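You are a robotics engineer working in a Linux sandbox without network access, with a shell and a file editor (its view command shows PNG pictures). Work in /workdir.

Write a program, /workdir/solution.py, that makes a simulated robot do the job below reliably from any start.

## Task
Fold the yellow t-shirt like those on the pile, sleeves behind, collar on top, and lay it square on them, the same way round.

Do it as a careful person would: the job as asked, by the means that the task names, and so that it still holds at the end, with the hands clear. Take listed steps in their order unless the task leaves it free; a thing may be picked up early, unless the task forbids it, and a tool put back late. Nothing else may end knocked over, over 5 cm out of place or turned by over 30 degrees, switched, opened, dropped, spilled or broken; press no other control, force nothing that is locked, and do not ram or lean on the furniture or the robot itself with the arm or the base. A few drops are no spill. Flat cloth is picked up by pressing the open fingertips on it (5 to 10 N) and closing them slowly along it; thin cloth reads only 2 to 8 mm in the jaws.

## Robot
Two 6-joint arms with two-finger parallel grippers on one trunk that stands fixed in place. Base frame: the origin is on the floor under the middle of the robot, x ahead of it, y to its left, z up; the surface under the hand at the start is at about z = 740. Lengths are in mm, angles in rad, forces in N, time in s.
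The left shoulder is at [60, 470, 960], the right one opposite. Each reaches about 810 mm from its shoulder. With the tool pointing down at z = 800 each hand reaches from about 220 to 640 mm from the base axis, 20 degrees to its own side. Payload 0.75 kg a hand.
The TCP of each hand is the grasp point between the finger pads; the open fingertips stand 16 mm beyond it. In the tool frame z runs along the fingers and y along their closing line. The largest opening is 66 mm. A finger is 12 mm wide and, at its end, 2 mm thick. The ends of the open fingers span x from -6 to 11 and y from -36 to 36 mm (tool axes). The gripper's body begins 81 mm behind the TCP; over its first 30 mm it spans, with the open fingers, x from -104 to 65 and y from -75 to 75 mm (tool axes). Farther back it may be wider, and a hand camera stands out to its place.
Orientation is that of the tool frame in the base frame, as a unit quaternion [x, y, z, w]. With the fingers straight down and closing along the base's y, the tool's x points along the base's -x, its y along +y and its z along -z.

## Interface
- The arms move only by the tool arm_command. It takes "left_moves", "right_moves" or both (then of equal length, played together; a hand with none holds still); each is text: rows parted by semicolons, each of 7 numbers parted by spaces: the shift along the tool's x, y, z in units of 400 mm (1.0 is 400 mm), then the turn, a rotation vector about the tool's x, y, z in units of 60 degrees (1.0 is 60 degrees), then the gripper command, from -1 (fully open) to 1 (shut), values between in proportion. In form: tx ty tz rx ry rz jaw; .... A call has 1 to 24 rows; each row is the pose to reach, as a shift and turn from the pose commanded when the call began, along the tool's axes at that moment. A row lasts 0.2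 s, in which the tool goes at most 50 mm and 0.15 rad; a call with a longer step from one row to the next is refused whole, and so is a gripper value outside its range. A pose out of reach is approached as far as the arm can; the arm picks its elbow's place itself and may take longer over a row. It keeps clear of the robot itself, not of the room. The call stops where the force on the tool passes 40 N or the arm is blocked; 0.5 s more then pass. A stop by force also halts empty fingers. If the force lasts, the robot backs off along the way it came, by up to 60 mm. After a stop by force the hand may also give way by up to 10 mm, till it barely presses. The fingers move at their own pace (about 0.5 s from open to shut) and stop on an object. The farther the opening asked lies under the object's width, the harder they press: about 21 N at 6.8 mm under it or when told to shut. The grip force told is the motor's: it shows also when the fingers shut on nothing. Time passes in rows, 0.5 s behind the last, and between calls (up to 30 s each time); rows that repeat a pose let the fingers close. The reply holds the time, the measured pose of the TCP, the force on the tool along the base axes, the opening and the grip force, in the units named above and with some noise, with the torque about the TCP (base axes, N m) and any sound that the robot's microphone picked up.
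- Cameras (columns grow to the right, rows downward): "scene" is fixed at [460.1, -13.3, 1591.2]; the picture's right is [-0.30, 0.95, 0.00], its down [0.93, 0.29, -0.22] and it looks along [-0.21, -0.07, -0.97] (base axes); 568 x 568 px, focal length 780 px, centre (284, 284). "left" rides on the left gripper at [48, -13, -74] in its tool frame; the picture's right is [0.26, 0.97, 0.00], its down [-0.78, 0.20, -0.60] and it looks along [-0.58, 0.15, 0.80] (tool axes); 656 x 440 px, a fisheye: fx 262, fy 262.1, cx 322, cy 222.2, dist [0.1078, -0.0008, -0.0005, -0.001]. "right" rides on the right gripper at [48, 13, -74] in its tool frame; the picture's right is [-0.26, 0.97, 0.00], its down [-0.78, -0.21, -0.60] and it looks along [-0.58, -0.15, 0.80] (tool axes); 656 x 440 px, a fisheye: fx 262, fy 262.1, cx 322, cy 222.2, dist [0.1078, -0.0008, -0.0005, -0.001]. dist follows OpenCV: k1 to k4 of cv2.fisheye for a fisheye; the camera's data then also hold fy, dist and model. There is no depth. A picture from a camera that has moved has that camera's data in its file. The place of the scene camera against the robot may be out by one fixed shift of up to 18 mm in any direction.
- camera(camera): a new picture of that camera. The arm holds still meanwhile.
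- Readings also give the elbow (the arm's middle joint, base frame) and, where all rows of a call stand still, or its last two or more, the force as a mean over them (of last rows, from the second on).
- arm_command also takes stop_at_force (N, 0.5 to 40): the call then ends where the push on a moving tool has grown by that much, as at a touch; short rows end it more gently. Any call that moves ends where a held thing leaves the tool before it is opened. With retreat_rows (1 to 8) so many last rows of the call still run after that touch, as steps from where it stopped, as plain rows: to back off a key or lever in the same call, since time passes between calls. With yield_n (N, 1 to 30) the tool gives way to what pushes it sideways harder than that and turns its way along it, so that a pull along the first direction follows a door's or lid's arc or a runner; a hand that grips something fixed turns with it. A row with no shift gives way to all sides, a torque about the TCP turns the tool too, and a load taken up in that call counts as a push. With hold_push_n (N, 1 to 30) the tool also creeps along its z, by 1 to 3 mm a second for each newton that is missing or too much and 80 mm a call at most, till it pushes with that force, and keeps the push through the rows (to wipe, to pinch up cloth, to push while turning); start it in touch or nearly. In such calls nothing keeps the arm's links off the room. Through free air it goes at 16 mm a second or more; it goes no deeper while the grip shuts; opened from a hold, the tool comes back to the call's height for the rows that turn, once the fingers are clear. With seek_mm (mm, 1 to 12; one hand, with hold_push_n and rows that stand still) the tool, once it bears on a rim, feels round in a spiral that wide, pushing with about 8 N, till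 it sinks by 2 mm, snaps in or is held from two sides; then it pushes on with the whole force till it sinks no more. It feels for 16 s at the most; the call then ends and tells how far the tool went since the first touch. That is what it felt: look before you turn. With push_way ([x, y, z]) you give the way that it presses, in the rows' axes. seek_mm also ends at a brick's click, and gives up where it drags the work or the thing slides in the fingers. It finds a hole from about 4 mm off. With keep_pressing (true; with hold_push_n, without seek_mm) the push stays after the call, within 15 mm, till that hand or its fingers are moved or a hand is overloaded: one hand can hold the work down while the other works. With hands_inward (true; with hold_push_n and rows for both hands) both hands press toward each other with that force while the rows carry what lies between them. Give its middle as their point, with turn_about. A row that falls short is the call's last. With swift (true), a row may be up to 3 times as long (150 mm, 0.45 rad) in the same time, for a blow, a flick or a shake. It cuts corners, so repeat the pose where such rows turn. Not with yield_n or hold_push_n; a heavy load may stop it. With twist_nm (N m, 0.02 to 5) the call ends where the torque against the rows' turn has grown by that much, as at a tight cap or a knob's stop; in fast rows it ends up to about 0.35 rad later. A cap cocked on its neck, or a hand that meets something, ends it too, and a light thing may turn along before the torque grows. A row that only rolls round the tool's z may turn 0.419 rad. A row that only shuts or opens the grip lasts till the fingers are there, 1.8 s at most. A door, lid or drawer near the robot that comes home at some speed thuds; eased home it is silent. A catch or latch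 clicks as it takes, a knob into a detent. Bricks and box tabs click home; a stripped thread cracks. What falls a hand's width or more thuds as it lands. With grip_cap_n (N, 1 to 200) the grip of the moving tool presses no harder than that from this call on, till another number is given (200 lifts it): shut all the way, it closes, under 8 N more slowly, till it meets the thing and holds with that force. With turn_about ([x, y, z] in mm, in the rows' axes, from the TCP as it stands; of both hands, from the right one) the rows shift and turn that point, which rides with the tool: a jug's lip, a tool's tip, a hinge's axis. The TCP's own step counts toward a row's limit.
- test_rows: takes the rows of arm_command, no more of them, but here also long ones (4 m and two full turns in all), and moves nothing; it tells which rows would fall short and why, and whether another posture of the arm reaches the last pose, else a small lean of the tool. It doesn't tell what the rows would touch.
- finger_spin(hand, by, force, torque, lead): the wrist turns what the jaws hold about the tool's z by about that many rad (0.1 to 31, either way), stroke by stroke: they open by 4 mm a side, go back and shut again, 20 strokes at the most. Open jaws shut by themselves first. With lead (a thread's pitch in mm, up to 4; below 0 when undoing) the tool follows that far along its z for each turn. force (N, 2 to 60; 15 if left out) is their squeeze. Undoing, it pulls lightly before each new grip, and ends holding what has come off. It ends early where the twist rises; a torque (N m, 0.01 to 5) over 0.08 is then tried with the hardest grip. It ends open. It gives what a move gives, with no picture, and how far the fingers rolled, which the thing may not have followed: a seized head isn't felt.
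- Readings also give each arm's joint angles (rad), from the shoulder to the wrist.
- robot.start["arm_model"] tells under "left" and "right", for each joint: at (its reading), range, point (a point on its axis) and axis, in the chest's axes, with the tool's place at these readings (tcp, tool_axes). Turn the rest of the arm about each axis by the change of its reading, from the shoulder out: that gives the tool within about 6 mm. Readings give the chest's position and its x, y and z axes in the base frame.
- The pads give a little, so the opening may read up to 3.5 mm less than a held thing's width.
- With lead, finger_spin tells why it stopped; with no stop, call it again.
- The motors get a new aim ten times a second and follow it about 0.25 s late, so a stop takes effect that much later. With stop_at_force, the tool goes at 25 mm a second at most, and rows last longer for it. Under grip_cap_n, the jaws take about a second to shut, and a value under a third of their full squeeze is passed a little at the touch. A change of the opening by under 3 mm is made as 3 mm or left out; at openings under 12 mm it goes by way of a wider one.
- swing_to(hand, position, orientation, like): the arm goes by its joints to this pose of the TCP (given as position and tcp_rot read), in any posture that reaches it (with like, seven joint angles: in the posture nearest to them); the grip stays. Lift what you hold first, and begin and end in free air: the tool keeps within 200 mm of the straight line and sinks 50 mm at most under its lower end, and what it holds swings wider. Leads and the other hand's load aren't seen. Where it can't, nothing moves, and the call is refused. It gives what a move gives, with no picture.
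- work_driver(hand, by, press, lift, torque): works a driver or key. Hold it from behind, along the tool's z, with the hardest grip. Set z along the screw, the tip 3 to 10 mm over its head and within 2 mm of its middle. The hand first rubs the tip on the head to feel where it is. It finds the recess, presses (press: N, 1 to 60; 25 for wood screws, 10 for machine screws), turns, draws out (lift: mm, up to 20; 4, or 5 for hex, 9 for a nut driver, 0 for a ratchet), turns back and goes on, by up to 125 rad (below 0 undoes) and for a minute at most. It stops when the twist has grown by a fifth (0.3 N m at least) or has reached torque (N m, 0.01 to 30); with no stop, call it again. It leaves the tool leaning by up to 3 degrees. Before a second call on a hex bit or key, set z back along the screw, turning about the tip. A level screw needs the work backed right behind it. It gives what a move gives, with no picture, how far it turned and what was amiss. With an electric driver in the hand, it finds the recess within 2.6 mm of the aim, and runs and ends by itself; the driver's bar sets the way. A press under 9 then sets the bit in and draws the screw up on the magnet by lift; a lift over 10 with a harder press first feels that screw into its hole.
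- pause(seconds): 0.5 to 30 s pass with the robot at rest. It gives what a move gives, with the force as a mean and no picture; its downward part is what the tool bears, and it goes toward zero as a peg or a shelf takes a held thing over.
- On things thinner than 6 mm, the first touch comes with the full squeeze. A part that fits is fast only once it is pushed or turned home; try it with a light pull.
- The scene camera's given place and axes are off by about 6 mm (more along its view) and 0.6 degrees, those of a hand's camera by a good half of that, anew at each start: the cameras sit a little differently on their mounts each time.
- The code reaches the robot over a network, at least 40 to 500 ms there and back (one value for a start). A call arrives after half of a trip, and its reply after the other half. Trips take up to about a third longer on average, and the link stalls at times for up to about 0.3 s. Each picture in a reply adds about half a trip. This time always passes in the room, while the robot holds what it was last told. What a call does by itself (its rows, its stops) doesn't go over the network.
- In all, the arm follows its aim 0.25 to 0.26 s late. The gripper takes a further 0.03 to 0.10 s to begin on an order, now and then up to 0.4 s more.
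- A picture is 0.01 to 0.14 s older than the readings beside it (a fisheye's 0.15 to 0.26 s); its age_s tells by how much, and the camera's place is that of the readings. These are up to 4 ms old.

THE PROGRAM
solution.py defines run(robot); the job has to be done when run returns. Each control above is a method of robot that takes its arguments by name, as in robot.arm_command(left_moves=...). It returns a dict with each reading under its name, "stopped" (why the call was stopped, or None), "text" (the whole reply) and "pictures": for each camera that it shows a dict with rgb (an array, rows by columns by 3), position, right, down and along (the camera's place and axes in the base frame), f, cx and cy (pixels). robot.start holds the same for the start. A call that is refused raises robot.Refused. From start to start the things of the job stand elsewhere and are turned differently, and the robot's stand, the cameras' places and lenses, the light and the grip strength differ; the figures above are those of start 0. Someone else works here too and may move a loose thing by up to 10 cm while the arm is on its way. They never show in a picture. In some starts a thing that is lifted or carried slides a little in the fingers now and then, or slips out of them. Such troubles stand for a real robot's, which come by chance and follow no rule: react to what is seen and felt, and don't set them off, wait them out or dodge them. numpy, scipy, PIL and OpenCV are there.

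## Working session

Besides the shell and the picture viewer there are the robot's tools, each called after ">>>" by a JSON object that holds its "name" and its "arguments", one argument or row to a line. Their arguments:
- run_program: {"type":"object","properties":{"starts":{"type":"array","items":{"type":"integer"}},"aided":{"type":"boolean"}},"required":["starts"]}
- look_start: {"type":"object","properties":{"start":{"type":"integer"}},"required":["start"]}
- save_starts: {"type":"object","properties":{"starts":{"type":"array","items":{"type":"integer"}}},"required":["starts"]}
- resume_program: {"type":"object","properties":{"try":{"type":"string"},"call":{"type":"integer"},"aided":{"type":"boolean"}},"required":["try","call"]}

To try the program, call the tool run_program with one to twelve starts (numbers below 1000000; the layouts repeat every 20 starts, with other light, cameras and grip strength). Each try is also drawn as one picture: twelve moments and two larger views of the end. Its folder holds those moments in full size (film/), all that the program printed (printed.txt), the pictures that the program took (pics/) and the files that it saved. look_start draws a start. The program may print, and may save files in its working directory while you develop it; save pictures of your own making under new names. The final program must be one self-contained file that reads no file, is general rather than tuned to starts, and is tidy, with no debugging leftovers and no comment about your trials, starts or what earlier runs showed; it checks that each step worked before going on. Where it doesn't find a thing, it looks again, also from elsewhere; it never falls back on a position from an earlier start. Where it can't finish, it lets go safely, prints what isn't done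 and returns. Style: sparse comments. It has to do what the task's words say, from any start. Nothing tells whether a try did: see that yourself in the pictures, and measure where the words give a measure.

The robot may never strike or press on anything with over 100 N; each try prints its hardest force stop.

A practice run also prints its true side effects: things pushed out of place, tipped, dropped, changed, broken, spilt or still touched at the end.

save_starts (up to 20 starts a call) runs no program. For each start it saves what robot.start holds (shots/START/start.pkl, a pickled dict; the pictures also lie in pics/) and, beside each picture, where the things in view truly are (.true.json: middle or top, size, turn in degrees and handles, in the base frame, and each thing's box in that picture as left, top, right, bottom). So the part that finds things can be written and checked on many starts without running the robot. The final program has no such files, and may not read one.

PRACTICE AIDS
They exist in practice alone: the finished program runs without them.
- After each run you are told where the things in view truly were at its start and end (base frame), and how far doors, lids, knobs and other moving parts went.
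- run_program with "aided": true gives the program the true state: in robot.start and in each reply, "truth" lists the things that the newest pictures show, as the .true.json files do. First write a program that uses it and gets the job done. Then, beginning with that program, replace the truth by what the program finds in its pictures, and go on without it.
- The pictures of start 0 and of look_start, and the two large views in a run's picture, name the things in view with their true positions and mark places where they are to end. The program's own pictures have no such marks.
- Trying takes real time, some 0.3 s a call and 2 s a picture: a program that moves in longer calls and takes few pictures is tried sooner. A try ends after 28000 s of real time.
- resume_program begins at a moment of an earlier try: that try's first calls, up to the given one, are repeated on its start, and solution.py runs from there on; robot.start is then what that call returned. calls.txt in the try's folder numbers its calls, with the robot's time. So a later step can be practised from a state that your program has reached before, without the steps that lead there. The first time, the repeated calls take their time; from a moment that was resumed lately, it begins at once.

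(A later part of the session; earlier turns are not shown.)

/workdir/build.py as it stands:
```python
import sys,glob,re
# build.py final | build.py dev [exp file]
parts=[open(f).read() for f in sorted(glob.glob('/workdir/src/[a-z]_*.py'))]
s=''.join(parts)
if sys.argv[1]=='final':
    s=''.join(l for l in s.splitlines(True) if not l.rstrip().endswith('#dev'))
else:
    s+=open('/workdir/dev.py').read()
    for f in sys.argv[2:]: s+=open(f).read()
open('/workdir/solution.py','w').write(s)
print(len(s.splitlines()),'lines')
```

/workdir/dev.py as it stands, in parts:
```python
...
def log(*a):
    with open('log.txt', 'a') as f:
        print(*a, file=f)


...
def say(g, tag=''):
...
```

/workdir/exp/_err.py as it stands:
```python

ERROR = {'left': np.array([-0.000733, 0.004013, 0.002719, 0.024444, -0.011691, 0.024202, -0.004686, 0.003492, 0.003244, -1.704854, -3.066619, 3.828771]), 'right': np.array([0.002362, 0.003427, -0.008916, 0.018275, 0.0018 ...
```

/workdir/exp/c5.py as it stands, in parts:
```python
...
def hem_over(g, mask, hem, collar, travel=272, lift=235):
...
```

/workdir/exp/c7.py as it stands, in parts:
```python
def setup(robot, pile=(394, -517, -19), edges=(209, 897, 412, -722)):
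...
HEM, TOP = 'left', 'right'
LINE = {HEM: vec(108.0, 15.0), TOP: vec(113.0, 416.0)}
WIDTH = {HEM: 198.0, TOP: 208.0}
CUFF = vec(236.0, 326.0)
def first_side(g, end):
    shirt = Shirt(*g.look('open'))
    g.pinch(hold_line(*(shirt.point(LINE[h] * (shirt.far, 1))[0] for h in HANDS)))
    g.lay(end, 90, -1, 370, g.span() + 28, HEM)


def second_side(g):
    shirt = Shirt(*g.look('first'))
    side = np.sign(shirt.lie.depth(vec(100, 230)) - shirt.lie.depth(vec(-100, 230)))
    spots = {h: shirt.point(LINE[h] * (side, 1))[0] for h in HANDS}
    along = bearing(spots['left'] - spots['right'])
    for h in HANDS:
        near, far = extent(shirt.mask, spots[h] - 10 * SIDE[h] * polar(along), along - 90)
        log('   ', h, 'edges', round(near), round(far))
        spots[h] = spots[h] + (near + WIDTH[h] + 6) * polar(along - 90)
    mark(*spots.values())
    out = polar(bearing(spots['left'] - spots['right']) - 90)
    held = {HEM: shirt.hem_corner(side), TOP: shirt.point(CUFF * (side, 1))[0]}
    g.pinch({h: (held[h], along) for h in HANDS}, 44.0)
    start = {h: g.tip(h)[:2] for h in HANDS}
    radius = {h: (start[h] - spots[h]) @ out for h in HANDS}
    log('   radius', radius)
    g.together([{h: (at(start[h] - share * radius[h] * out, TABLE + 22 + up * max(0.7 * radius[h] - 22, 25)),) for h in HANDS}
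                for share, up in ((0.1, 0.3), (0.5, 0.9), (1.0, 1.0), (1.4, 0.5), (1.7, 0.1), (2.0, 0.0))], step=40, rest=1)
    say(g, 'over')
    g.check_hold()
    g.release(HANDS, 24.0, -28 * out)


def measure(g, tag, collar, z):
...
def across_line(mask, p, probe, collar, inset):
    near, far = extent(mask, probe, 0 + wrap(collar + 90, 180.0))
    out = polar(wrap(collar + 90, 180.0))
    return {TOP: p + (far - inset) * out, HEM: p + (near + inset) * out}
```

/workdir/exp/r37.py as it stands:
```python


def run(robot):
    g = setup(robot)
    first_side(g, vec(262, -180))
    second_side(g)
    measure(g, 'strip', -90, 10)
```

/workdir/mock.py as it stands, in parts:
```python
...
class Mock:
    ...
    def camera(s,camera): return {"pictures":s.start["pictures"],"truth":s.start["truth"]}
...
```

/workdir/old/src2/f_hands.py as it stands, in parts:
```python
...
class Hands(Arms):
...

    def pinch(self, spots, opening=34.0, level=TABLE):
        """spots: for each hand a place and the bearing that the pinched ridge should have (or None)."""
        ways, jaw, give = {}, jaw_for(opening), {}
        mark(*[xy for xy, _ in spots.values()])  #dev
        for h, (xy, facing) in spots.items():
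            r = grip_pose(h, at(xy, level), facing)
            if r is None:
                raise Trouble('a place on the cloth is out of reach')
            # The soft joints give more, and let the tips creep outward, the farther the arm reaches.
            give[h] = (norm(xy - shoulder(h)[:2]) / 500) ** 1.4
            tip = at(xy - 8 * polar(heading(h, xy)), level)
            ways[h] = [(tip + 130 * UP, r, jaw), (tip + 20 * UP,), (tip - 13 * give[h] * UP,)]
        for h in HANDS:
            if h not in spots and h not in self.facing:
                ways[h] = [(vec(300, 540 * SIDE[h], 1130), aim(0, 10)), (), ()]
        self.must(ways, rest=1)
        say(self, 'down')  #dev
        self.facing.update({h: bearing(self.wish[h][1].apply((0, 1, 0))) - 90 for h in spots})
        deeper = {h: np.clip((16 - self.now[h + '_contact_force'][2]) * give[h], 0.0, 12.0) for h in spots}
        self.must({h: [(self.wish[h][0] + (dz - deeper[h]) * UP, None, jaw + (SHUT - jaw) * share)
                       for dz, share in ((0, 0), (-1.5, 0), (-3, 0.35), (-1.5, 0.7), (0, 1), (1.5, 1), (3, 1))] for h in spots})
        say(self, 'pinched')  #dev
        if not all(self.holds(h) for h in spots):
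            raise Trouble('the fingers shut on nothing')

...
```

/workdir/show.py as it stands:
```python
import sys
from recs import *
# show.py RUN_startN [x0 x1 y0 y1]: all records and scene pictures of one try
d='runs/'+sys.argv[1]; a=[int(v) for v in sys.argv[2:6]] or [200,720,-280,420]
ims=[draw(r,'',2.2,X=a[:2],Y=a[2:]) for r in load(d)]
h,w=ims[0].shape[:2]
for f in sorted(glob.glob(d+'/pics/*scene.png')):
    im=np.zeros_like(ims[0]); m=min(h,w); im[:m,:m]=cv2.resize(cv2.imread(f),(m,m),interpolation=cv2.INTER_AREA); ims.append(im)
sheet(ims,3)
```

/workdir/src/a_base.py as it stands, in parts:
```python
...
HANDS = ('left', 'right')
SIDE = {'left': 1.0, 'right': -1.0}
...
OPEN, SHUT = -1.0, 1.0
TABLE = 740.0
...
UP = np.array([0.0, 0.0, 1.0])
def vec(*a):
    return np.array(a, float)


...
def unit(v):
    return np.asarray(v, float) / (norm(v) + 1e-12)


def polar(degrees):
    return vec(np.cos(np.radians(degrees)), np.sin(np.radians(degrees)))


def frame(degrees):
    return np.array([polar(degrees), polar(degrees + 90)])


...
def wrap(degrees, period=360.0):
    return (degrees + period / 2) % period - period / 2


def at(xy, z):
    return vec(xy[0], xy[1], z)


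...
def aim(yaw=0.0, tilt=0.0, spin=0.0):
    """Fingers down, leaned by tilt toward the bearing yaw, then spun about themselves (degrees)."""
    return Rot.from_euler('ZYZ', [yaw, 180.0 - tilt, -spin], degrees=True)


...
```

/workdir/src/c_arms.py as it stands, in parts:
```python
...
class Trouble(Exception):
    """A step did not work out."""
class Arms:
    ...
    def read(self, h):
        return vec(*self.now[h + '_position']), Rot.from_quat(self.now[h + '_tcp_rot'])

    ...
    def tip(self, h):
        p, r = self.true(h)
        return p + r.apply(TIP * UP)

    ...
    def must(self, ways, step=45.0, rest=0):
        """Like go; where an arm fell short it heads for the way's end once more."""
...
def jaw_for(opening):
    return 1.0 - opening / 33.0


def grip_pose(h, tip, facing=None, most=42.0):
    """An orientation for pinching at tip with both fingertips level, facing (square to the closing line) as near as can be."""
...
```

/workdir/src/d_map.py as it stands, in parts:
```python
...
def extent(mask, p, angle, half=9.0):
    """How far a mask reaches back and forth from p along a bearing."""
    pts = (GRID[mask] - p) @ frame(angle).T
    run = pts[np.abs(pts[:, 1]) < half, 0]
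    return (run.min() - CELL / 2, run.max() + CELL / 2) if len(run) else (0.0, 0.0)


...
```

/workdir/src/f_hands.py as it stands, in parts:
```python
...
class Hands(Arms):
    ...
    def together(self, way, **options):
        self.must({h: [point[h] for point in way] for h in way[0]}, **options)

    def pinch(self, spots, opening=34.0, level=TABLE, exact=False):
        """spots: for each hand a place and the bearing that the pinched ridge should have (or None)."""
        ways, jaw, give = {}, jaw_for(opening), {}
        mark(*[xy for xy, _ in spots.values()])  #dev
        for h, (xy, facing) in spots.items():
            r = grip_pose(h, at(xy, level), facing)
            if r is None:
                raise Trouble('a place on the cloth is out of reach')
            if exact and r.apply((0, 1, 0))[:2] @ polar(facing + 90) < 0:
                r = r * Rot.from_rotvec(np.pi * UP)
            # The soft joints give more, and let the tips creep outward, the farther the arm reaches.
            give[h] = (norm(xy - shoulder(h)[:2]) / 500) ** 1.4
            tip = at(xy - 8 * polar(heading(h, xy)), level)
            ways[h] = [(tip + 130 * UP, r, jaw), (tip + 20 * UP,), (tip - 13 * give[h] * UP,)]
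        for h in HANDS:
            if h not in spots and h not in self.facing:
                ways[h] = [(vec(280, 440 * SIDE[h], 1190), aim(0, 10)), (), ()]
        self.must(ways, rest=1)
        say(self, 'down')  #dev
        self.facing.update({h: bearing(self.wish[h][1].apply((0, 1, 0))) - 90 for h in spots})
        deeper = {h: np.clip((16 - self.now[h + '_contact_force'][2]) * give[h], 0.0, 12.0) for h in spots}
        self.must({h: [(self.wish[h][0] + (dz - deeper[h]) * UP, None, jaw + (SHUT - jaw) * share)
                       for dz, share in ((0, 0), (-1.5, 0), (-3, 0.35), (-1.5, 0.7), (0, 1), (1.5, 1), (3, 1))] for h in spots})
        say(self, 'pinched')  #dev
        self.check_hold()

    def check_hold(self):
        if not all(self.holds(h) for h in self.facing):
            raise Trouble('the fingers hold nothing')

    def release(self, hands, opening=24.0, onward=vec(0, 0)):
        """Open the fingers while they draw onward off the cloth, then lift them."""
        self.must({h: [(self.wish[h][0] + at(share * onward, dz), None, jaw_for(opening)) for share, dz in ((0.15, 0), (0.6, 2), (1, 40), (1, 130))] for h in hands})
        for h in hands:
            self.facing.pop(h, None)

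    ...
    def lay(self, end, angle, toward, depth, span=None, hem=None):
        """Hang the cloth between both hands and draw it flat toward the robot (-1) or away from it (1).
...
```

View /workdir/v/m.png

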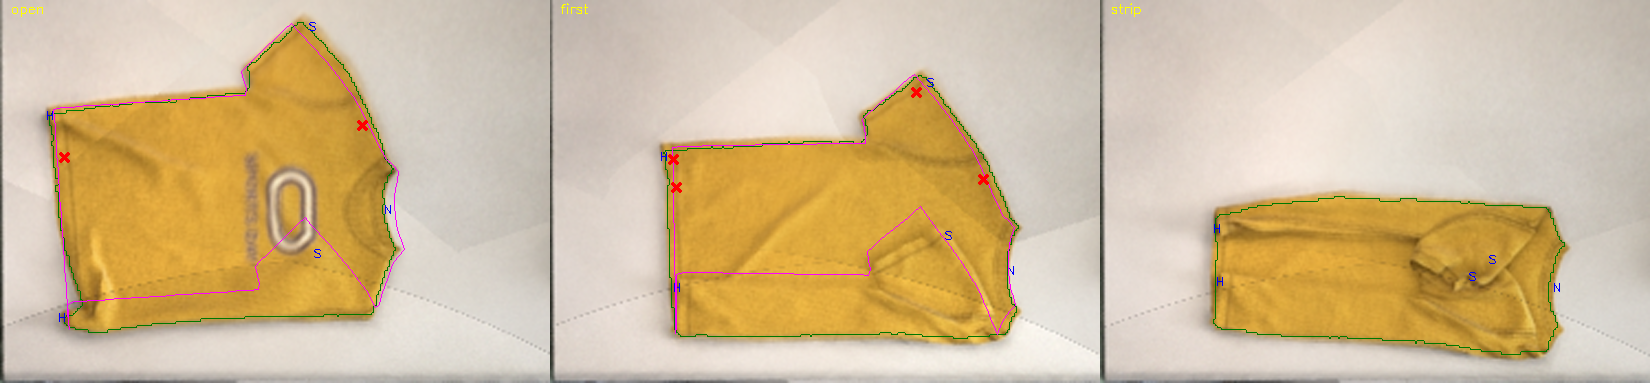

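```bash
cd /workdir && python - <<'E'
s=open('exp/c7.py').read()
s=s.replace("LINE = {HEM: vec(108.0, 15.0), TOP: vec(113.0, 416.0)}","LINE = {HEM: vec(118.0, 15.0), TOP: vec(116.0, 416.0)}").replace("WIDTH = {HEM: 198.0, TOP: 208.0}","WIDTH = {HEM: 200.0, TOP: 208.0}")
a=s.index("    g.together([{h: (at(start[h] - share"); b=s.index("    say(g, 'over')")
s=s[:a]+'''    path = {}
    for h, r in radius.items():
        big = max(r, 85.0)
        path[h] = [(0.15 * big, 0.45 * big), (0.9 * big, 0.95 * big + 10), (1.5 * big, 0.55 * big + 15), (1.95 * big, 38), (2 * r, 24)]
    g.must({h: [(at(start[h] - d * out, TABLE + up),) for d, up in path[h]] for h in HANDS}, step=40, rest=1)
'''+s[b:]
s+='''

def pulled_length(length, height):
    """How far behind a lifted end the other end of a strip lies after the lift has dragged it."""
    lifted = np.sqrt((0.6 * height) ** 2 + height ** 2 + 1.2 * height * length) - 0.6 * height
    sag = 0.6 * (length - lifted)
    return sag * np.arcsinh(lifted / sag) + length - lifted


def shoulders_over(g, mask, hem, collar, length, below=18.0, inset=18.0, opening=40.0, roll=180.0, back=85.0, top=215.0):
    axis = polar(collar)
    line = hem + (length - 75) * axis
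    spots = across_line(mask, line, line, collar, inset)
    spots = {h: p + (extent(mask, p, collar, 5.0)[1] - below) * axis for h, p in spots.items()}
    g.pinch({h: (spots[h], collar) for h in HANDS}, opening)
    apart = unit(spots['left'] - spots['right'])
    start = {h: g.tip(h)[:2] + 5 * SIDE[h] * apart for h in HANDS}
    held = np.mean([(start[h] - hem) @ axis for h in HANDS])
    yaw = {h: -90 * SIDE[h] + wrap(g.facing[h] + 90 * SIDE[h], 180.0) for h in HANDS}
    log('   held', round(held), 'of', round(length), 'yaw', yaw, g.facing)

    def pose(ahead, up, share, near, far):
        return {h: (at(start[h] + ahead * axis, TABLE + up), aim(yaw[h], near if h == HEM else far, roll * share * SIDE[h])) for h in HANDS}

    g.together([pose(10, 60, 0.05, 42, 15), pose(back, top, 0.4, 62, 30)], step=40, rest=1)
    say(g, 'lifted')
    g.robot.camera(camera='scene')
    edge = np.mean([(g.tip(h)[:2] - start[h]) @ axis - pulled_length(held, g.tip(h)[2] - TABLE) for h in HANDS])
    end = edge + (length - held) - 12
    fold = edge + 0.5 * length - 8
    log('   hem edge at', (start[HEM] + edge * axis).round(), 'end', round(end))
    g.together([pose(fold, fold - end + 15, 0.55, 45, 30), pose((fold + end) / 2, (fold - end) / 2 + 35, 0.85, 25, 20), pose(end, 30, 1.0, 5, 5)], step=40, rest=1)
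    say(g, 'over')
    g.check_hold()
    g.release(HANDS, 36.0)


def carry(g, mask, fold, collar, length, to, angle, level, below=30, inset=26, opening=44.0):
    axis = polar(collar)
    line = fold + (length - 80) * axis
    spots = across_line(mask, line, line, collar, inset)
    spots = {h: p + (min(extent(mask, p, collar, 5.0)[1], 45) - below) * axis for h, p in spots.items()}
    g.pinch({h: (spots[h], collar) for h in HANDS}, opening)
    own = {h: (g.tip(h)[:2] - fold) @ frame(collar).T for h in HANDS}
    own = {h: p + (0, 6 * np.sign(p[1])) for h, p in own.items()}
    turn = wrap(angle - collar)
    r = {h: aim(g.facing[h] + turn) for h in HANDS}

    def over(origin, bearing_, share, up, turned):
        return {h: (at(origin + (own[h] * (share, 1)) @ frame(bearing_), up), r[h] if turned else None) for h in HANDS}

    g.together([over(fold, collar, 0.9, TABLE + 70, 0), over(fold, collar, 0.5, TABLE + 170, 0), over(fold, collar, 0.3, level + 235, 0), over(to, angle, 0.05, level + 235, 1)], rest=2)
    say(g, 'hang')
    g.check_hold()
    g.together([over(to, angle, 0.1, level + 185, 1), over(to, angle, 0.6, level + 125, 1), over(to, angle, 0.95, level + 45, 1), over(to, angle, 1.03, level + 16, 1)], step=35, rest=1)
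    say(g, 'laid')
    g.release(HANDS, 30.0)
'''
open('exp/c7.py','w').write(s)
open('exp/r37.py','w').write('''

def run(robot):
    g = setup(robot)
    first_side(g, vec(266, -180))
    second_side(g)
    mask, hem, collar, length = measure(g, 'strip', -90, 10)
    shoulders_over(g, mask, hem, collar, length)
    measure(g, 'packet', collar + 180, 14)
''')
E
python build.py dev exp/_err.py exp/c7.py exp/r37.py
```

```text
1242 lines
```

>>> {"name": "resume_program", "arguments": {
  "try": "026_start17",
  "call": 106,
  "aided": true
}}

```text
start 17: the program ran to its end; ended at 279 s after 42 calls; force stops 0; side effects: none; picture: runs/038_start17/film.png
truly, at the start (base frame, mm): yellow t-shirt middle [498.0, -98.0, 775.0], its own corners (two of the hem, then the upper outer ends) [[424.0, -66.0, 742.0], [502.0, -76.0, 741.0], [479.0, -197.0, 741.0], [467.0, -9.0, 743.0]], the middle of its top edge [566.0, -180.0, 742.0], 17% lying open; folded yellow t-shirt middle [395.0, -525.0, 771.0], turned -110.0 degrees; folded yellow t-shirt middle [405.0, -523.0, 750.0], turned -112.0 degrees
truly, at the end (base frame, mm): yellow t-shirt middle [354.0, 5.0, 756.0], its own corners (two of the hem, then the upper outer ends) [[364.0, 70.0, 747.0], [433.0, 39.0, 751.0], [470.0, -10.0, 741.0], [331.0, 88.0, 747.0]], the middle of its top edge [356.0, 102.0, 762.0], 30% lying open
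```

```bash
cd /workdir && cut -c1-200 runs/038_start17/log.txt | tail -n +9 | grep -v down | tail -36; python show.py 038_start17 200 720 -330 420
```

```text
     own [[550, 351, 742], [277, 346, 752], [381, -16, 741], [682, -10, 747]] neck [454, -112, 742] open 0.81 top 763.0
[224.7 89s] laid 432 room [420.0, 420.0] | l [268 236 746] d[ 2  1 -2] F[ 4 -3  0] w2.3 | r [ 270 -176  748] d[3 4 0] F[5 5 1] w2.7
     own [[310, 250, 750], [521, 261, 742], [614, -108, 743], [400, -123, 757]] neck [353, -212, 742] open 0.75 top 762.0
[232.8 105s] look 1 first area 131 | l [ 271  296 1233] d[ 1 -4 -2] F[ 4 -5  9] w0.0 | r [ 271 -128 1226] d[ 1  2 -9] F[ 0 -1 -6] w0.0
     own [[317, 249, 747], [521, 261, 742], [614, -108, 742], [401, -122, 756]] neck [355, -212, 742] open 0.75 top 761.0
   lie [ 90.  93. -90. 268.  16.] misfit 0.041 up False collar -90
    left edges -212 52
    right edges -220 57
     own [[317, 250, 747], [524, 260, 741], [618, -101, 740], [403, -120, 757]] neck [360, -210, 742] open 0.75 top 761.0
[242.0 126s] pinched | l [512 246 739] d[ 4 -5 10] F[-4  1 13] w3.1 | r [602 -79 748] d[ 8 11 23] F[ 6  3 12] w5.5
     own [[332, 253, 747], [511, 263, 741], [600, -95, 740], [417, -115, 757]] neck [377, -207, 742] open 0.74 top 764.0
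   radius {'left': 41.26308399194971, 'right': 124.30892107142978}
[245.6 143s] over | l [427 243 765] d[-3 -1  1] F[-8  5  2] w3.1 | r [355 -79 771] d[2 5 7] F[ 0 -2  3] w3.1
     own [[312, 257, 747], [427, 256, 759], [354, -95, 767], [400, -104, 758]] neck [378, -205, 742] open 0.49 top 786.0
[253.4 162s] look 2 strip area 82 | l [ 271  297 1233] d[ 2 -3 -2] F[ 5 -5 10] w0.0 | r [ 269 -129 1226] d[-1  1 -9] F[ 1 -2 -4] w0.0
     own [[312, 257, 747], [388, 248, 751], [340, -88, 765], [403, -105, 758]] neck [378, -205, 742] open 0.49 top 771.0
    strip [365.  27.] -87 length 479 [[-90, 67], [-95, 80], [-90, 90], [-89, 94], [-91, 95], [-95, 91]]
     own [[309, 249, 747], [384, 242, 751], [342, -97, 765], [405, -112, 758]] neck [387, -211, 742] open 0.48 top 772.0
[261.4 180s] pinched | l [ 311 -190  748] d[12 -9 25] F[  7 -10  13] w7.4 | r [ 449 -177  742] d[ 3  9 11] F[-4  0 12] w4.7
     own [[308, 247, 747], [384, 239, 751], [340, -102, 766], [404, -116, 758]] neck [397, -205, 746] open 0.47 top 774.0
   held 450 of 479 yaw {'left': -86.5663695335388, 'right': 93.43363046646118} {'left': -86.5663695335388, 'right': -266.5663695335388}
[264.8 203s] lifted | l [ 331 -261  920] d[ 22   8 -34] F[ 7 -2 -3] w3.9 | r [ 454 -257  939] d[ -4   4 -16] F[ 4  3 -2] w3.5
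     own [[355, 56, 747], [429, 41, 751], [367, -200, 887], [423, -220, 907]] neck [406, -288, 918] open 0.35 top 965.0
   hem edge at [289.  85.] end -259
[270.0 255s] over | l [306  72 774] d[16  4  4] F[8 5 0] w3.5 | r [425  86 771] d[-12   4   1] F[-18 -22   5] w4.3
     own [[367, 71, 744], [434, 39, 751], [470, -11, 741], [333, 89, 749]] neck [370, 90, 780] open 0.26 top 814.0
[278.2 280s] look 3 packet area 49 | l [ 272  297 1232] d[ 2 -3 -3] F[ 5 -4  8] w0.0 | r [ 270 -128 1225] d[  0   3 -10] F[ 2  1 -2] w0.0
     own [[364, 70, 747], [433, 39, 751], [470, -10, 741], [331, 88, 747]] neck [356, 102, 762] open 0.3 top 812.0
    packet [366.  13.] 97 length 226 [[-104, 128], [-122, 135], [-129, 137], [-138, 138], [-131, 137], [-113, 129]]
```

View /workdir/v/m.png

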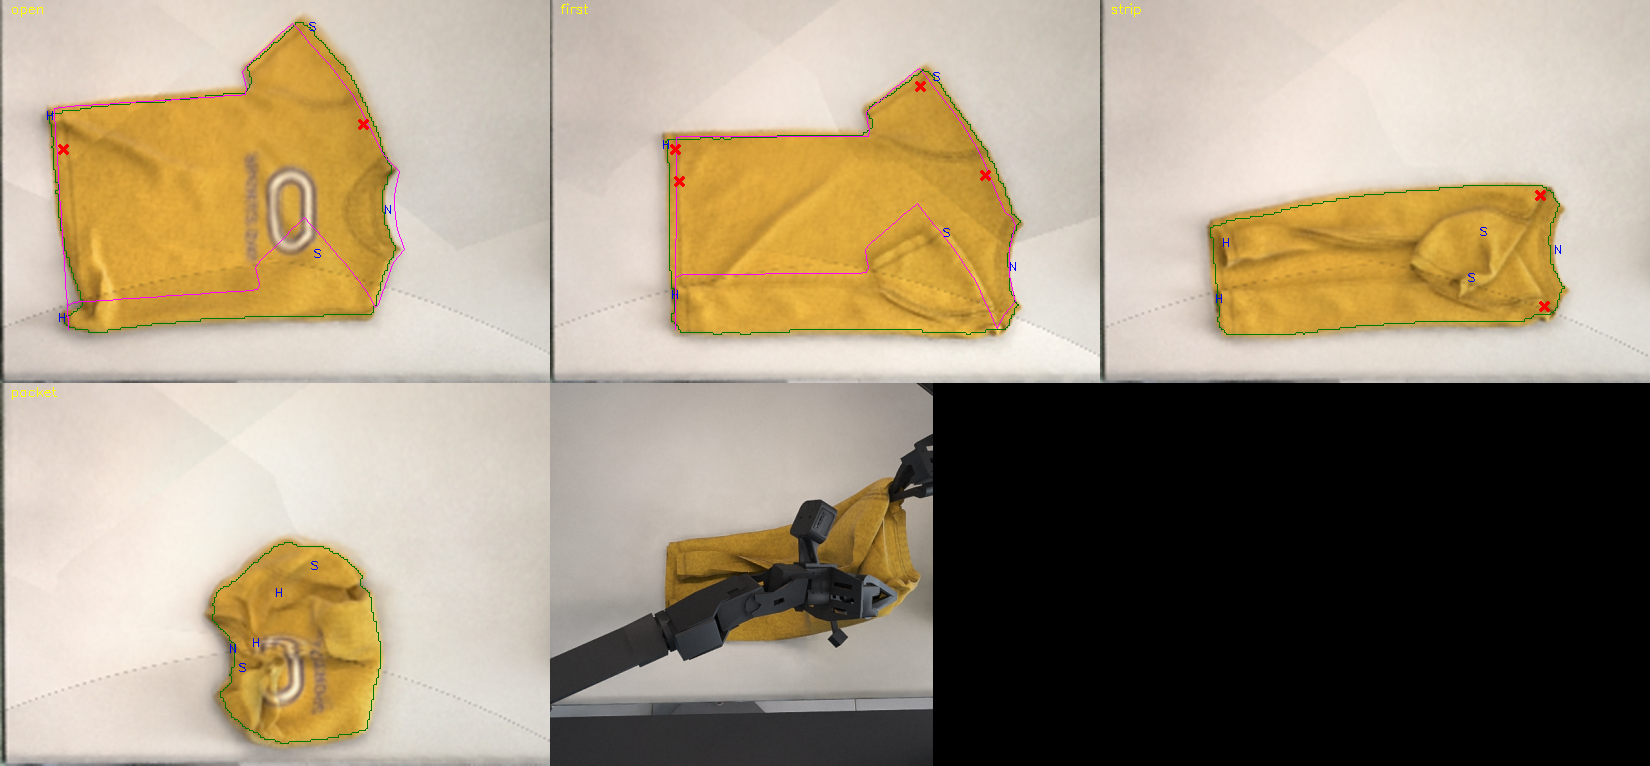

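```bash
cd /workdir && ls runs/038_start17/film runs/038_start17/pics | tr '\n' ' '
```

```text
runs/038_start17/film: 00_192s.png 01_202s.png 02_202s.png 03_214s.png 04_227s.png 05_227s.png 06_239s.png 07_239s.png 08_253s.png 09_265s.png 10_265s.png 11_279s.png  runs/038_start17/pics: 138_left.json 138_left.png 139_right.json 139_right.png 142_left.json 142_left.png 143_right.json 143_right.png 153_left.json 153_left.png 154_right.json 154_right.png 156_left.json 156_left.png 157_right.json 157_right.png 164_left.json 164_left.png 165_right.json 165_right.png 168_left.json 168_left.png 169_right.json 169_right.png 173_scene.json 173_scene.png 177_left.json 177_left.png 178_right.json 178_right.png 180_left.json 180_left.png 181_right.json 181_right.png 
```

View /workdir/runs/038_start17/film.png

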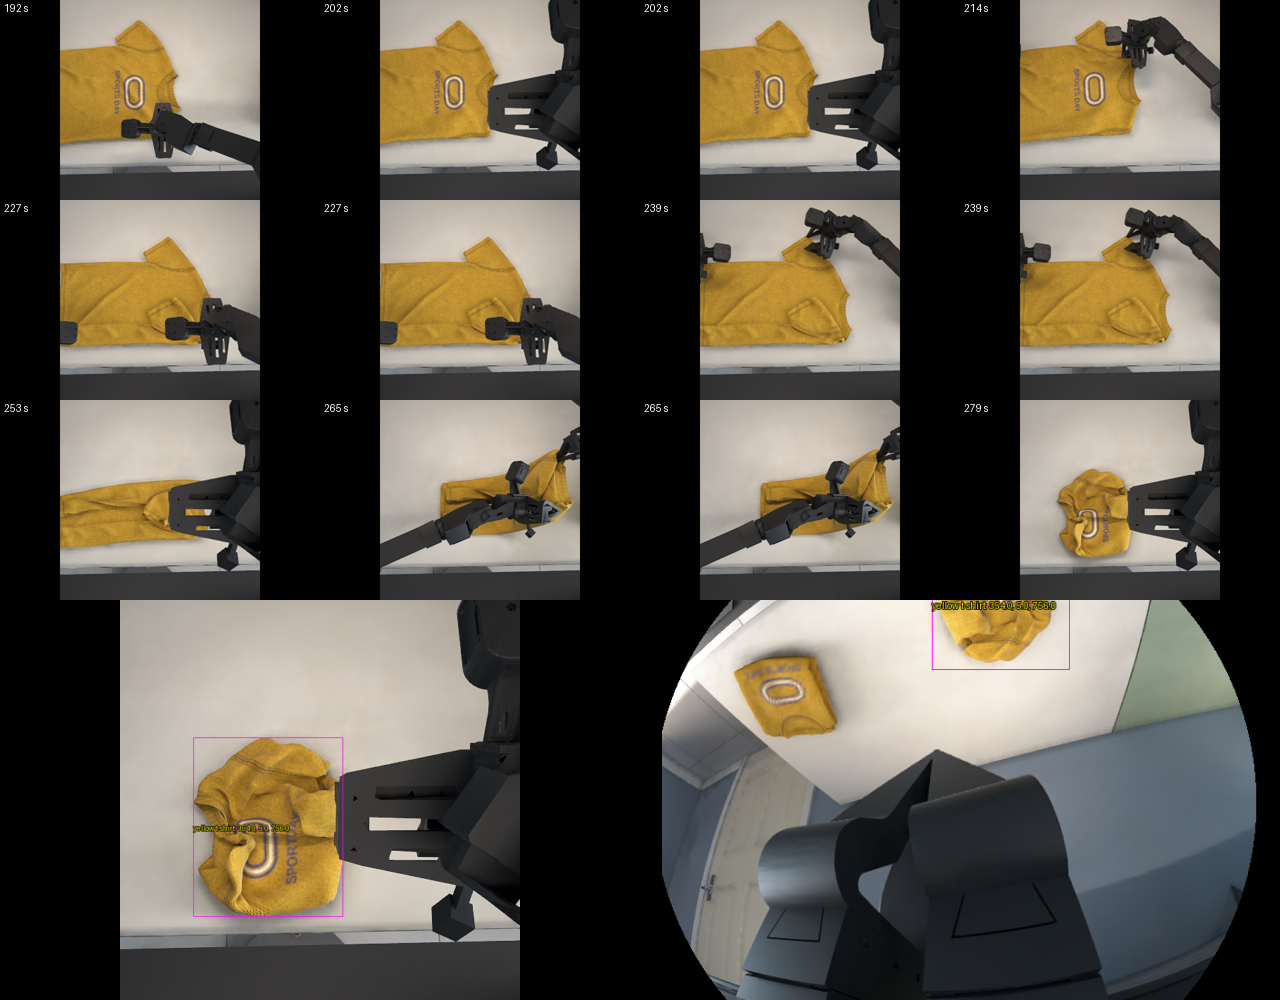

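```bash
cd /workdir
python - <<'E'
s=open('src/f_hands.py').read()
s=s.replace('''            r = grip_pose(h, at(xy, level), facing)
            if r is None:
                raise Trouble('a place on the cloth is out of reach')
            if exact and r.apply((0, 1, 0))[:2] @ polar(facing + 90) < 0:
                r = r * Rot.from_rotvec(np.pi * UP)
''','''            r = facing if isinstance(facing, Rot) else grip_pose(h, at(xy, level), facing)
            if r is None:
                raise Trouble('a place on the cloth is out of reach')
''').replace("level=TABLE, exact=False):","level=TABLE):")
s=s.replace('''        ways, jaw, give = {}, jaw_for(opening), {}
''','''        ways, give = {}, {}
        jaw = {h: jaw_for(opening[h] if isinstance(opening, dict) else opening) for h in spots}
''').replace("(tip + 130 * UP, r, jaw)","(tip + 130 * UP, r, jaw[h])").replace("None, jaw + (SHUT - jaw) * share)","None, jaw[h] + (SHUT - jaw[h]) * share)")
s=s.replace('''    def release(self, hands, opening=24.0, onward=vec(0, 0)):
        """Open the fingers while they draw onward off the cloth, then lift them."""
        self.must({h: [(self.wish[h][0] + at(share * onward, dz), None,''','''    def release(self, hands, opening=24.0, **onward):
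        """Open the fingers while they draw onward off the cloth, then lift them."""
        self.must({h: [(self.wish[h][0] + at(share * onward.get(h, vec(0, 0)), dz), None,''')
open('src/f_hands.py','w').write(s)

s=open('exp/c7.py').read()
s=s[:s.index('def shoulders_over')]
s=s.replace("LINE = {HEM: vec(118.0, 15.0), TOP: vec(116.0, 416.0)}","LINE = {HEM: vec(114.0, 15.0), TOP: vec(116.0, 416.0)}").replace("WIDTH = {HEM: 200.0, TOP: 208.0}","WIDTH = {HEM: 194.0, TOP: 210.0}")
s=s.replace("g.pinch({h: (held[h], along) for h in HANDS}, 44.0)","g.pinch({h: (held[h], along) for h in HANDS}, {HEM: 32.0, TOP: 44.0})")
s=s.replace("radius = {h: (start[h] - spots[h]) @ out for h in HANDS}","radius = {h: (start[h] - spots[h]) @ out - {HEM: 4, TOP: 10}[h] for h in HANDS}")
s=s.replace("g.release(HANDS, 24.0, -28 * out)","g.release(HANDS, 32.0, right=-25 * out)")
s+='''def hem_over(g, mask, hem, collar, length, inset=20.0, opening=40.0, back=85.0, top=270.0, drop=80.0):
    axis = polar(collar)
    spots = across_line(mask, hem + 13 * axis, hem + 35 * axis, collar, inset)
    g.pinch({'right': (spots[HEM], collar), 'left': (spots[TOP], aim(collar, 35))}, opening)
    apart = unit(g.tip('left') - g.tip('right'))[:2]
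    start = {h: g.tip(h)[:2] + 3 * SIDE[h] * apart for h in HANDS}
    held = length - np.mean([(start[h] - hem) @ axis for h in HANDS])

    def pose(ahead, up, right, left):
        return {h: (at(start[h] + ahead * axis, TABLE + up), aim(collar + 180, right) if h == 'right' else aim(collar, left)) for h in HANDS}

    g.together([pose(-8, 60, 42, 35), pose(-back, top, 62, 35)], step=40, rest=1)
    say(g, 'lifted')
    tip = np.mean([(g.tip(h)[:2] - start[h]) @ axis + pulled_length(held, g.tip(h)[2] - TABLE) for h in HANDS])
    end = tip - 48 - 35
    fold = tip - 244
    log('   collar tip at', (start[HEM] + tip * axis).round(), 'end', round(end))
    g.together([pose(fold, 225, 55, 15), pose(end - 80, drop + 62, 55, 5), pose(end, drop, 55, 0)], step=40, rest=1)
    say(g, 'hem over')
    g.robot.camera(camera='scene')
    g.check_hold()
    g.release(HANDS, 40.0, left=30 * axis, right=30 * axis)


def flip_carry(g, mask, fold, collar, length, to, angle, level, below=22, inset=27, opening=54.0):
    axis = polar(collar)
    line = fold + (length - 80) * axis
    spots = across_line(mask, line, line, collar, inset)
    spots = {h: p + (extent(mask, p, collar, 5.0)[1] - below) * axis for h, p in spots.items()}
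    g.pinch({'left': (spots['left'], aim(collar + 90, 12)), 'right': (spots['right'], aim(collar + 90, -10))}, opening)
    own = {h: (g.tip(h)[:2] - fold) @ frame(collar).T for h in HANDS}
    own = {h: p + (0, 3 * np.sign(p[1])) for h, p in own.items()}
    r = {'left': aim(angle - 90, 30), 'right': aim(angle - 90, -10)}

    def over(origin, bearing_, share, up, turned):
        return {h: (at(origin + (own[h] * (share, 1 - 2 * turned)) @ frame(bearing_), up), r[h] if turned else None) for h in HANDS}

    g.together([over(fold, collar, 0.9, TABLE + 70, 0), over(fold, collar, 0.5, TABLE + 170, 0), over(fold, collar, 0.3, level + 245, 0), over(to, angle, 0.05, level + 245, 1)], rest=2)
    say(g, 'hang')
    g.robot.camera(camera='scene')
    g.check_hold()
    g.together([over(to, angle, 0.05, level + 195, 1), over(to, angle, 0.5, level + 135, 1), over(to, angle, 0.8, level + 70, 1), over(to, angle, 0.92, level + 40, 1)], step=35, rest=1)
    say(g, 'laid')
    g.release(HANDS, 36.0, left=35 * polar(angle), right=35 * polar(angle))
'''
open('exp/c7.py','w').write(s)
open('exp/r37.py','w').write('''

def run(robot):
    g = setup(robot)
    first_side(g, vec(262, -232))
    second_side(g)
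    mask, hem, collar, length = measure(g, 'strip', -90, 10)
    hem_over(g, mask, hem, collar, length)
    mask, fold, collar, length = measure(g, 'packet', collar, 14)
    flip_carry(g, mask, fold, collar, length, vec(250, -170), 0, TABLE)
    measure(g, 'done', 0, 14)
''')
E
python build.py dev exp/_err.py exp/c7.py exp/r37.py
```

```text
1239 lines
```

>>> {"name": "resume_program", "arguments": {
  "try": "026_start17",
  "call": 106,
  "aided": true
}}

```text
start 17: the program crashed; ended at 263 s after 33 calls; force stops 0; side effects: sports tee is still touched; picture: runs/039_start17/film.png
truly, at the start (base frame, mm): yellow t-shirt middle [498.0, -98.0, 775.0], its own corners (two of the hem, then the upper outer ends) [[424.0, -66.0, 742.0], [502.0, -76.0, 741.0], [479.0, -197.0, 741.0], [467.0, -9.0, 743.0]], the middle of its top edge [566.0, -180.0, 742.0], 17% lying open; folded yellow t-shirt middle [395.0, -525.0, 771.0], turned -110.0 degrees; folded yellow t-shirt middle [405.0, -523.0, 750.0], turned -112.0 degrees
truly, at the end (base frame, mm): yellow t-shirt middle [357.0, -21.0, 752.0], its own corners (two of the hem, then the upper outer ends) [[290.0, 220.0, 776.0], [422.0, 206.0, 742.0], [360.0, -112.0, 761.0], [403.0, -141.0, 754.0]], the middle of its top edge [367.0, -233.0, 742.0], 48% lying open
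Traceback (most recent call last):
  File "solution.py", line 1236, in run
    hem_over(g, mask, hem, collar, length)
    ~~~~~~~~^^^^^^^^^^^^^^^^^^^^^^^^^^^^^^
  File "solution.py", line 1196, in hem_over
    g.together([pose(-8, 60, 42, 35), pose(-back, top, 62, 35)], step=40, rest=1)
    ~~~~~~~~~~^^^^^^^^^^^^^^^^^^^^^^^^^^^^^^^^^^^^^^^^^^^^^^^^^^^^^^^^^^^^^^^^^^^
  File "solution.py", line 595, in together
    self.must({h: [point[h] for point in way] for h in way[0]}, **options)
    ~~~~~~~~~^^^^^^^^^^^^^^^^^^^^^^^^^^^^^^^^^^^^^^^^^^^^^^^^^^^^^^^^^^^^^
  File "solution.py", line 343, in must
    raise Trouble(self.now['stopped'] or 'an arm did not get to its place')
<run_path>.Trouble: stopped in row 4 (left hand): the held thing left the tool; the commanded pose is now the measured one
```

```bash
cd /workdir && cut -c1-200 runs/039_start17/log.txt | tail -n +12 | grep -v down | tail -42; python show.py 039_start17 200 720 -330 420
```

```text
[233.6 120s] look 1 first area 128 | l [ 271  297 1232] d[ 2 -3 -2] F[ 5 -4  9] w0.0 | r [ 270 -129 1228] d[ 0  1 -7] F[ 0 -2 -6] w0.0
     own [[310, 201, 748], [504, 218, 742], [608, -142, 742], [403, -174, 756]] neck [358, -258, 742] open 0.73 top 762.0
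   lie [ 90.  90. -88. 264. -33.] misfit 0.034 up False collar -88
    left edges -200 60
    right edges -219 59
     own [[310, 201, 748], [506, 217, 741], [608, -136, 741], [403, -174, 756]] neck [360, -258, 742] open 0.73 top 762.0
[241.7 139s] pinched | l [500 200 740] d[ 6 -6 10] F[ 7 -5 13] w4.3 | r [ 595 -115  746] d[ 5 11 20] F[-6 -2 12] w4.7
     own [[321, 204, 748], [497, 215, 741], [595, -126, 741], [416, -167, 756]] neck [376, -254, 742] open 0.72 top 765.0
   radius {'left': 38.081169400885, 'right': 108.91275717858832}
[245.1 156s] over | l [422 196 764] d[-2  0  0] F[-8  6  2] w3.9 | r [ 378 -124  764] d[1 3 0] F[4 2 0] w4.3
     own [[305, 207, 748], [419, 211, 765], [378, -133, 759], [409, -158, 754]] neck [378, -252, 742] open 0.5 top 781.0
[253.1 174s] look 2 strip area 85 | l [ 272  297 1232] d[ 2 -3 -2] F[ 5 -5 10] w0.0 | r [ 269 -129 1227] d[-1  1 -8] F[ 1 -3 -6] w0.0
     own [[305, 207, 748], [426, 198, 742], [367, -132, 761], [411, -159, 754]] neck [378, -252, 742] open 0.5 top 780.0
    strip [365. -21.] -85 length 476 [[-92, 83], [-98, 70], [-96, 88], [-96, 98], [-97, 100], [-103, 103]]
     own [[310, 214, 747], [430, 192, 742], [366, -129, 761], [409, -157, 754]] neck [375, -250, 742] open 0.5 top 780.0
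[260.8 193s] pinched | l [411 205 745] d[ 3 -8 13] F[-5  1 20] w4.3 | r [280 201 746] d[11 11 26] F[ 4  5 11] w5.1
     own [[301, 208, 747], [440, 184, 742], [365, -126, 761], [408, -155, 754]] neck [373, -247, 742] open 0.49 top 780.0
   ODD stopped in row 4 (left hand): the held thing left the tool; the commanded pose is now the measured one {'stopped in row 4 (left hand)': 'the held thing left the tool; the commanded pose is now 
```

View /workdir/v/m.png

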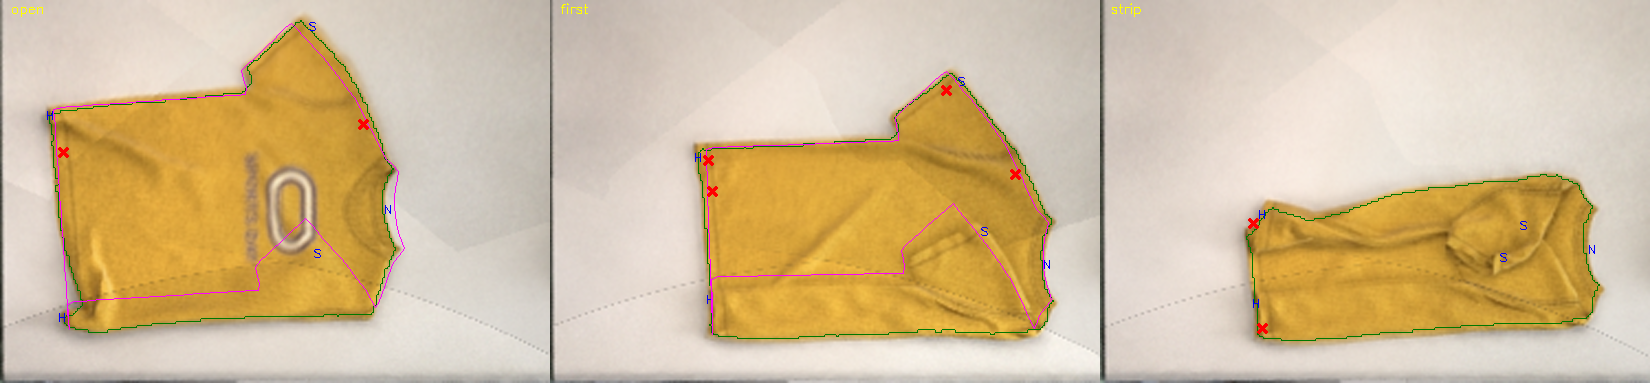

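```bash
cd /workdir
python - <<'E'
s=open('exp/c7.py').read()
a=s.index("    path = {}"); b=s.index("    say(g, 'over')")
s=s[:a]+'''    tilt = {HEM: 50.0, TOP: 33.0}
    g.together([{h: (at(start[h] - share * radius[h] * out, TABLE + 24 + up * (0.9 * radius[h] - 15)), aim(along - 90, turn * tilt[h]) if turn else None) for h in HANDS}
                for share, up, turn in ((0.15, 0.3, 0), (0.6, 0.85, 0.6), (1.05, 1.0, 0.9), (1.55, 0.55, 1), (2.0, 0.0, 1))], step=40, rest=1)
'''+s[b:]
s=s.replace("g.release(HANDS, 32.0, right=-25 * out)","g.release(HANDS, 26.0, left=-22 * out, right=-25 * out)").replace("WIDTH = {HEM: 194.0, TOP: 210.0}","WIDTH = {HEM: 186.0, TOP: 210.0}")
s=s.replace('''    spots = across_line(mask, hem + 13 * axis, hem + 35 * axis, collar, inset)
''','''    spots = across_line(mask, hem + 35 * axis, hem + 35 * axis, collar, inset)
    spots = {h: p + (extent(mask, p, collar, 5.0)[0] + 18) * axis for h, p in spots.items()}
''')
open('exp/c7.py','w').write(s)
E
python build.py dev exp/_err.py exp/c7.py exp/r37.py
```

```text
1238 lines
```

>>> {"name": "resume_program", "arguments": {
  "try": "026_start17",
  "call": 106,
  "aided": true
}}

```text
start 17: the program crashed; ended at 285 s after 45 calls; force stops 0; side effects: sports tee is still touched; picture: runs/040_start17/film.png
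truly, at the start (base frame, mm): yellow t-shirt middle [498.0, -98.0, 775.0], its own corners (two of the hem, then the upper outer ends) [[424.0, -66.0, 742.0], [502.0, -76.0, 741.0], [479.0, -197.0, 741.0], [467.0, -9.0, 743.0]], the middle of its top edge [566.0, -180.0, 742.0], 17% lying open; folded yellow t-shirt middle [395.0, -525.0, 771.0], turned -110.0 degrees; folded yellow t-shirt middle [405.0, -523.0, 750.0], turned -112.0 degrees
truly, at the end (base frame, mm): yellow t-shirt middle [381.0, 87.0, 769.0], its own corners (two of the hem, then the upper outer ends) [[360.0, 47.0, 805.0], [421.0, 31.0, 839.0], [356.0, 101.0, 759.0], [432.0, 75.0, 783.0]], the middle of its top edge [404.0, 24.0, 819.0], 20% lying open
Traceback (most recent call last):
  File "solution.py", line 1237, in run
    flip_carry(g, mask, fold, collar, length, vec(250, -170), 0, TABLE)
    ~~~~~~~~~~^^^^^^^^^^^^^^^^^^^^^^^^^^^^^^^^^^^^^^^^^^^^^^^^^^^^^^^^^
  File "solution.py", line 1221, in flip_carry
    g.together([over(fold, collar, 0.9, TABLE + 70, 0), over(fold, collar, 0.5, TABLE + 170, 0), over(fold, collar, 0.3, level + 245, 0), over(to, angle, 0.05, level + 245, 1)], rest=2)
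    ~~~~~~~~~~^^^^^^^^^^^^^^^^^^^^^^^^^^^^^^^^^^^^^^^^^^^^^^^^^^^^^^^^^^^^^^^^^^^^^^^^^^^^^^^^^^^^^^^^^^^^^^^^^^^^^^^^^^^^^^^^^^^^^^^^^^^^^^^^^^^^^^^^^^^^^^^^^^^^^^^^^^^^^^^^^^^^^^^^^^^
  File "solution.py", line 595, in together
    self.must({h: [point[h] for point in way] for h in way[0]}, **options)
    ~~~~~~~~~^^^^^^^^^^^^^^^^^^^^^^^^^^^^^^^^^^^^^^^^^^^^^^^^^^^^^^^^^^^^^
  File "solution.py", line 343, in must
    raise Trouble(self.now['stopped'] or 'an arm did not get to its place')
<run_path>.Trouble: stopped in row 4 (left hand): the held thing left the tool; the commanded pose is now the measured one
```

```bash
cd /workdir && cut -c1-200 runs/040_start17/log.txt | tail -n +12 | grep -v down | tail -42; python show.py 040_start17 200 720 -330 420
```

```text
[232.9 127s] look 1 first area 129 | l [ 271  297 1233] d[ 1 -3 -2] F[ 4 -4  9] w0.0 | r [ 271 -127 1227] d[ 1  3 -8] F[3 5 2] w0.0
     own [[311, 200, 748], [500, 217, 742], [600, -136, 741], [403, -172, 755]] neck [356, -259, 742] open 0.73 top 763.0
   lie [ 90.  91. -89. 260. -29.] misfit 0.038 up False collar -89
    left edges -205 57
    right edges -213 58
     own [[311, 200, 748], [502, 216, 741], [603, -129, 741], [404, -170, 755]] neck [358, -258, 742] open 0.74 top 764.0
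[241.1 146s] pinched | l [502 201 740] d[ 6 -6 10] F[ 3 -3 14] w3.9 | r [ 589 -112  745] d[ 6 12 21] F[ 4  3 14] w5.5
     own [[324, 205, 747], [498, 217, 741], [589, -125, 740], [416, -164, 755]] neck [374, -253, 742] open 0.72 top 768.0
   radius {'left': 50.32719676542073, 'right': 107.56861124203968}
[246.5 177s] over | l [405 190 768] d[ 3 -3  4] F[ 2 -1  2] w3.1 | r [ 378 -123  771] d[3 5 7] F[1 2 3] w3.1
     own [[321, 205, 748], [389, 190, 755], [371, -127, 765], [417, -165, 754]] neck [374, -253, 742] open 0.52 top 796.0
[253.4 199s] look 2 strip area 88 | l [ 271  297 1233] d[ 1 -3 -2] F[ 5 -5 10] w0.0 | r [ 269 -130 1228] d[-1  1 -7] F[ 0  1 -3] w0.0
     own [[321, 205, 748], [394, 197, 753], [352, -113, 766], [418, -166, 753]] neck [374, -253, 742] open 0.52 top 781.0
    strip [368. -23.] -89 length 470 [[-99, 75], [-100, 95], [-102, 102], [-103, 101], [-99, 103], [-97, 98]]
     own [[325, 213, 748], [401, 191, 745], [352, -110, 766], [415, -165, 753]] neck [369, -251, 742] open 0.52 top 781.0
[261.1 217s] pinched | l [420 190 745] d[ 4 -8 13] F[-4  2 18] w6.2 | r [295 194 746] d[12 11 26] F[ 4  3 11] w5.9
     own [[325, 209, 752], [415, 188, 747], [351, -107, 766], [413, -163, 753]] neck [366, -248, 742] open 0.49 top 781.0
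[263.9 239s] lifted | l [419 273 997] d[ -1  -2 -13] F[-3 -2 -6] w5.1 | r [295 269 977] d[  7  -1 -32] F[ 5  5 -3] w5.1
     own [[325, 284, 991], [415, 271, 998], [356, 114, 766], [422, 62, 753]] neck [376, -26, 742] open 0.33 top 1023.0
   collar tip at [427. -32.] end 139
[266.8 259s] hem over | l [421  52 816] d[-4  1 -4] F[-13  13  -1] w5.1 | r [299  55 808] d[  4   0 -11] F[ 7  9 -4] w5.1
     own [[326, 70, 812], [416, 50, 818], [347, 107, 761], [422, 58, 751]] neck [379, -29, 742] open 0.25 top 837.0
[275.6 283s] look 3 packet area 43 | l [ 272  297 1233] d[ 2 -3 -2] F[ 4 -5  9] w0.0 | r [ 270 -128 1224] d[  0   3 -11] F[ 1  2 -2] w0.0
     own [[344, 63, 766], [407, -33, 750], [347, 110, 760], [422, 58, 749]] neck [379, -29, 742] open 0.26 top 794.0
    packet [374.  81.] -92 length 240 [[-96, 111], [-111, 106], [-107, 106], [-103, 99], [-102, 94], [-98, 92]]
     own [[345, 47, 772], [411, -31, 752], [346, 107, 759], [423, 59, 747]] neck [385, -27, 742] open 0.25 top 790.0
[282.8 312s] pinched | l [299  -8 746] d[ 6 -8 17] F[ 0  0 18] w8.2 | r [438  -4 742] d[ 4  8 17] F[-10 -10  10] w6.6
     own [[347, 32, 768], [418, -24, 755], [345, 96, 760], [424, 48, 745]] neck [386, -25, 746] open 0.23 top 791.0
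   ODD stopped in row 4 (left hand): the held thing left the tool; the commanded pose is now the measured one {'stopped in row 4 (left hand)': 'the held thing left the tool; the commanded pose is now 
```

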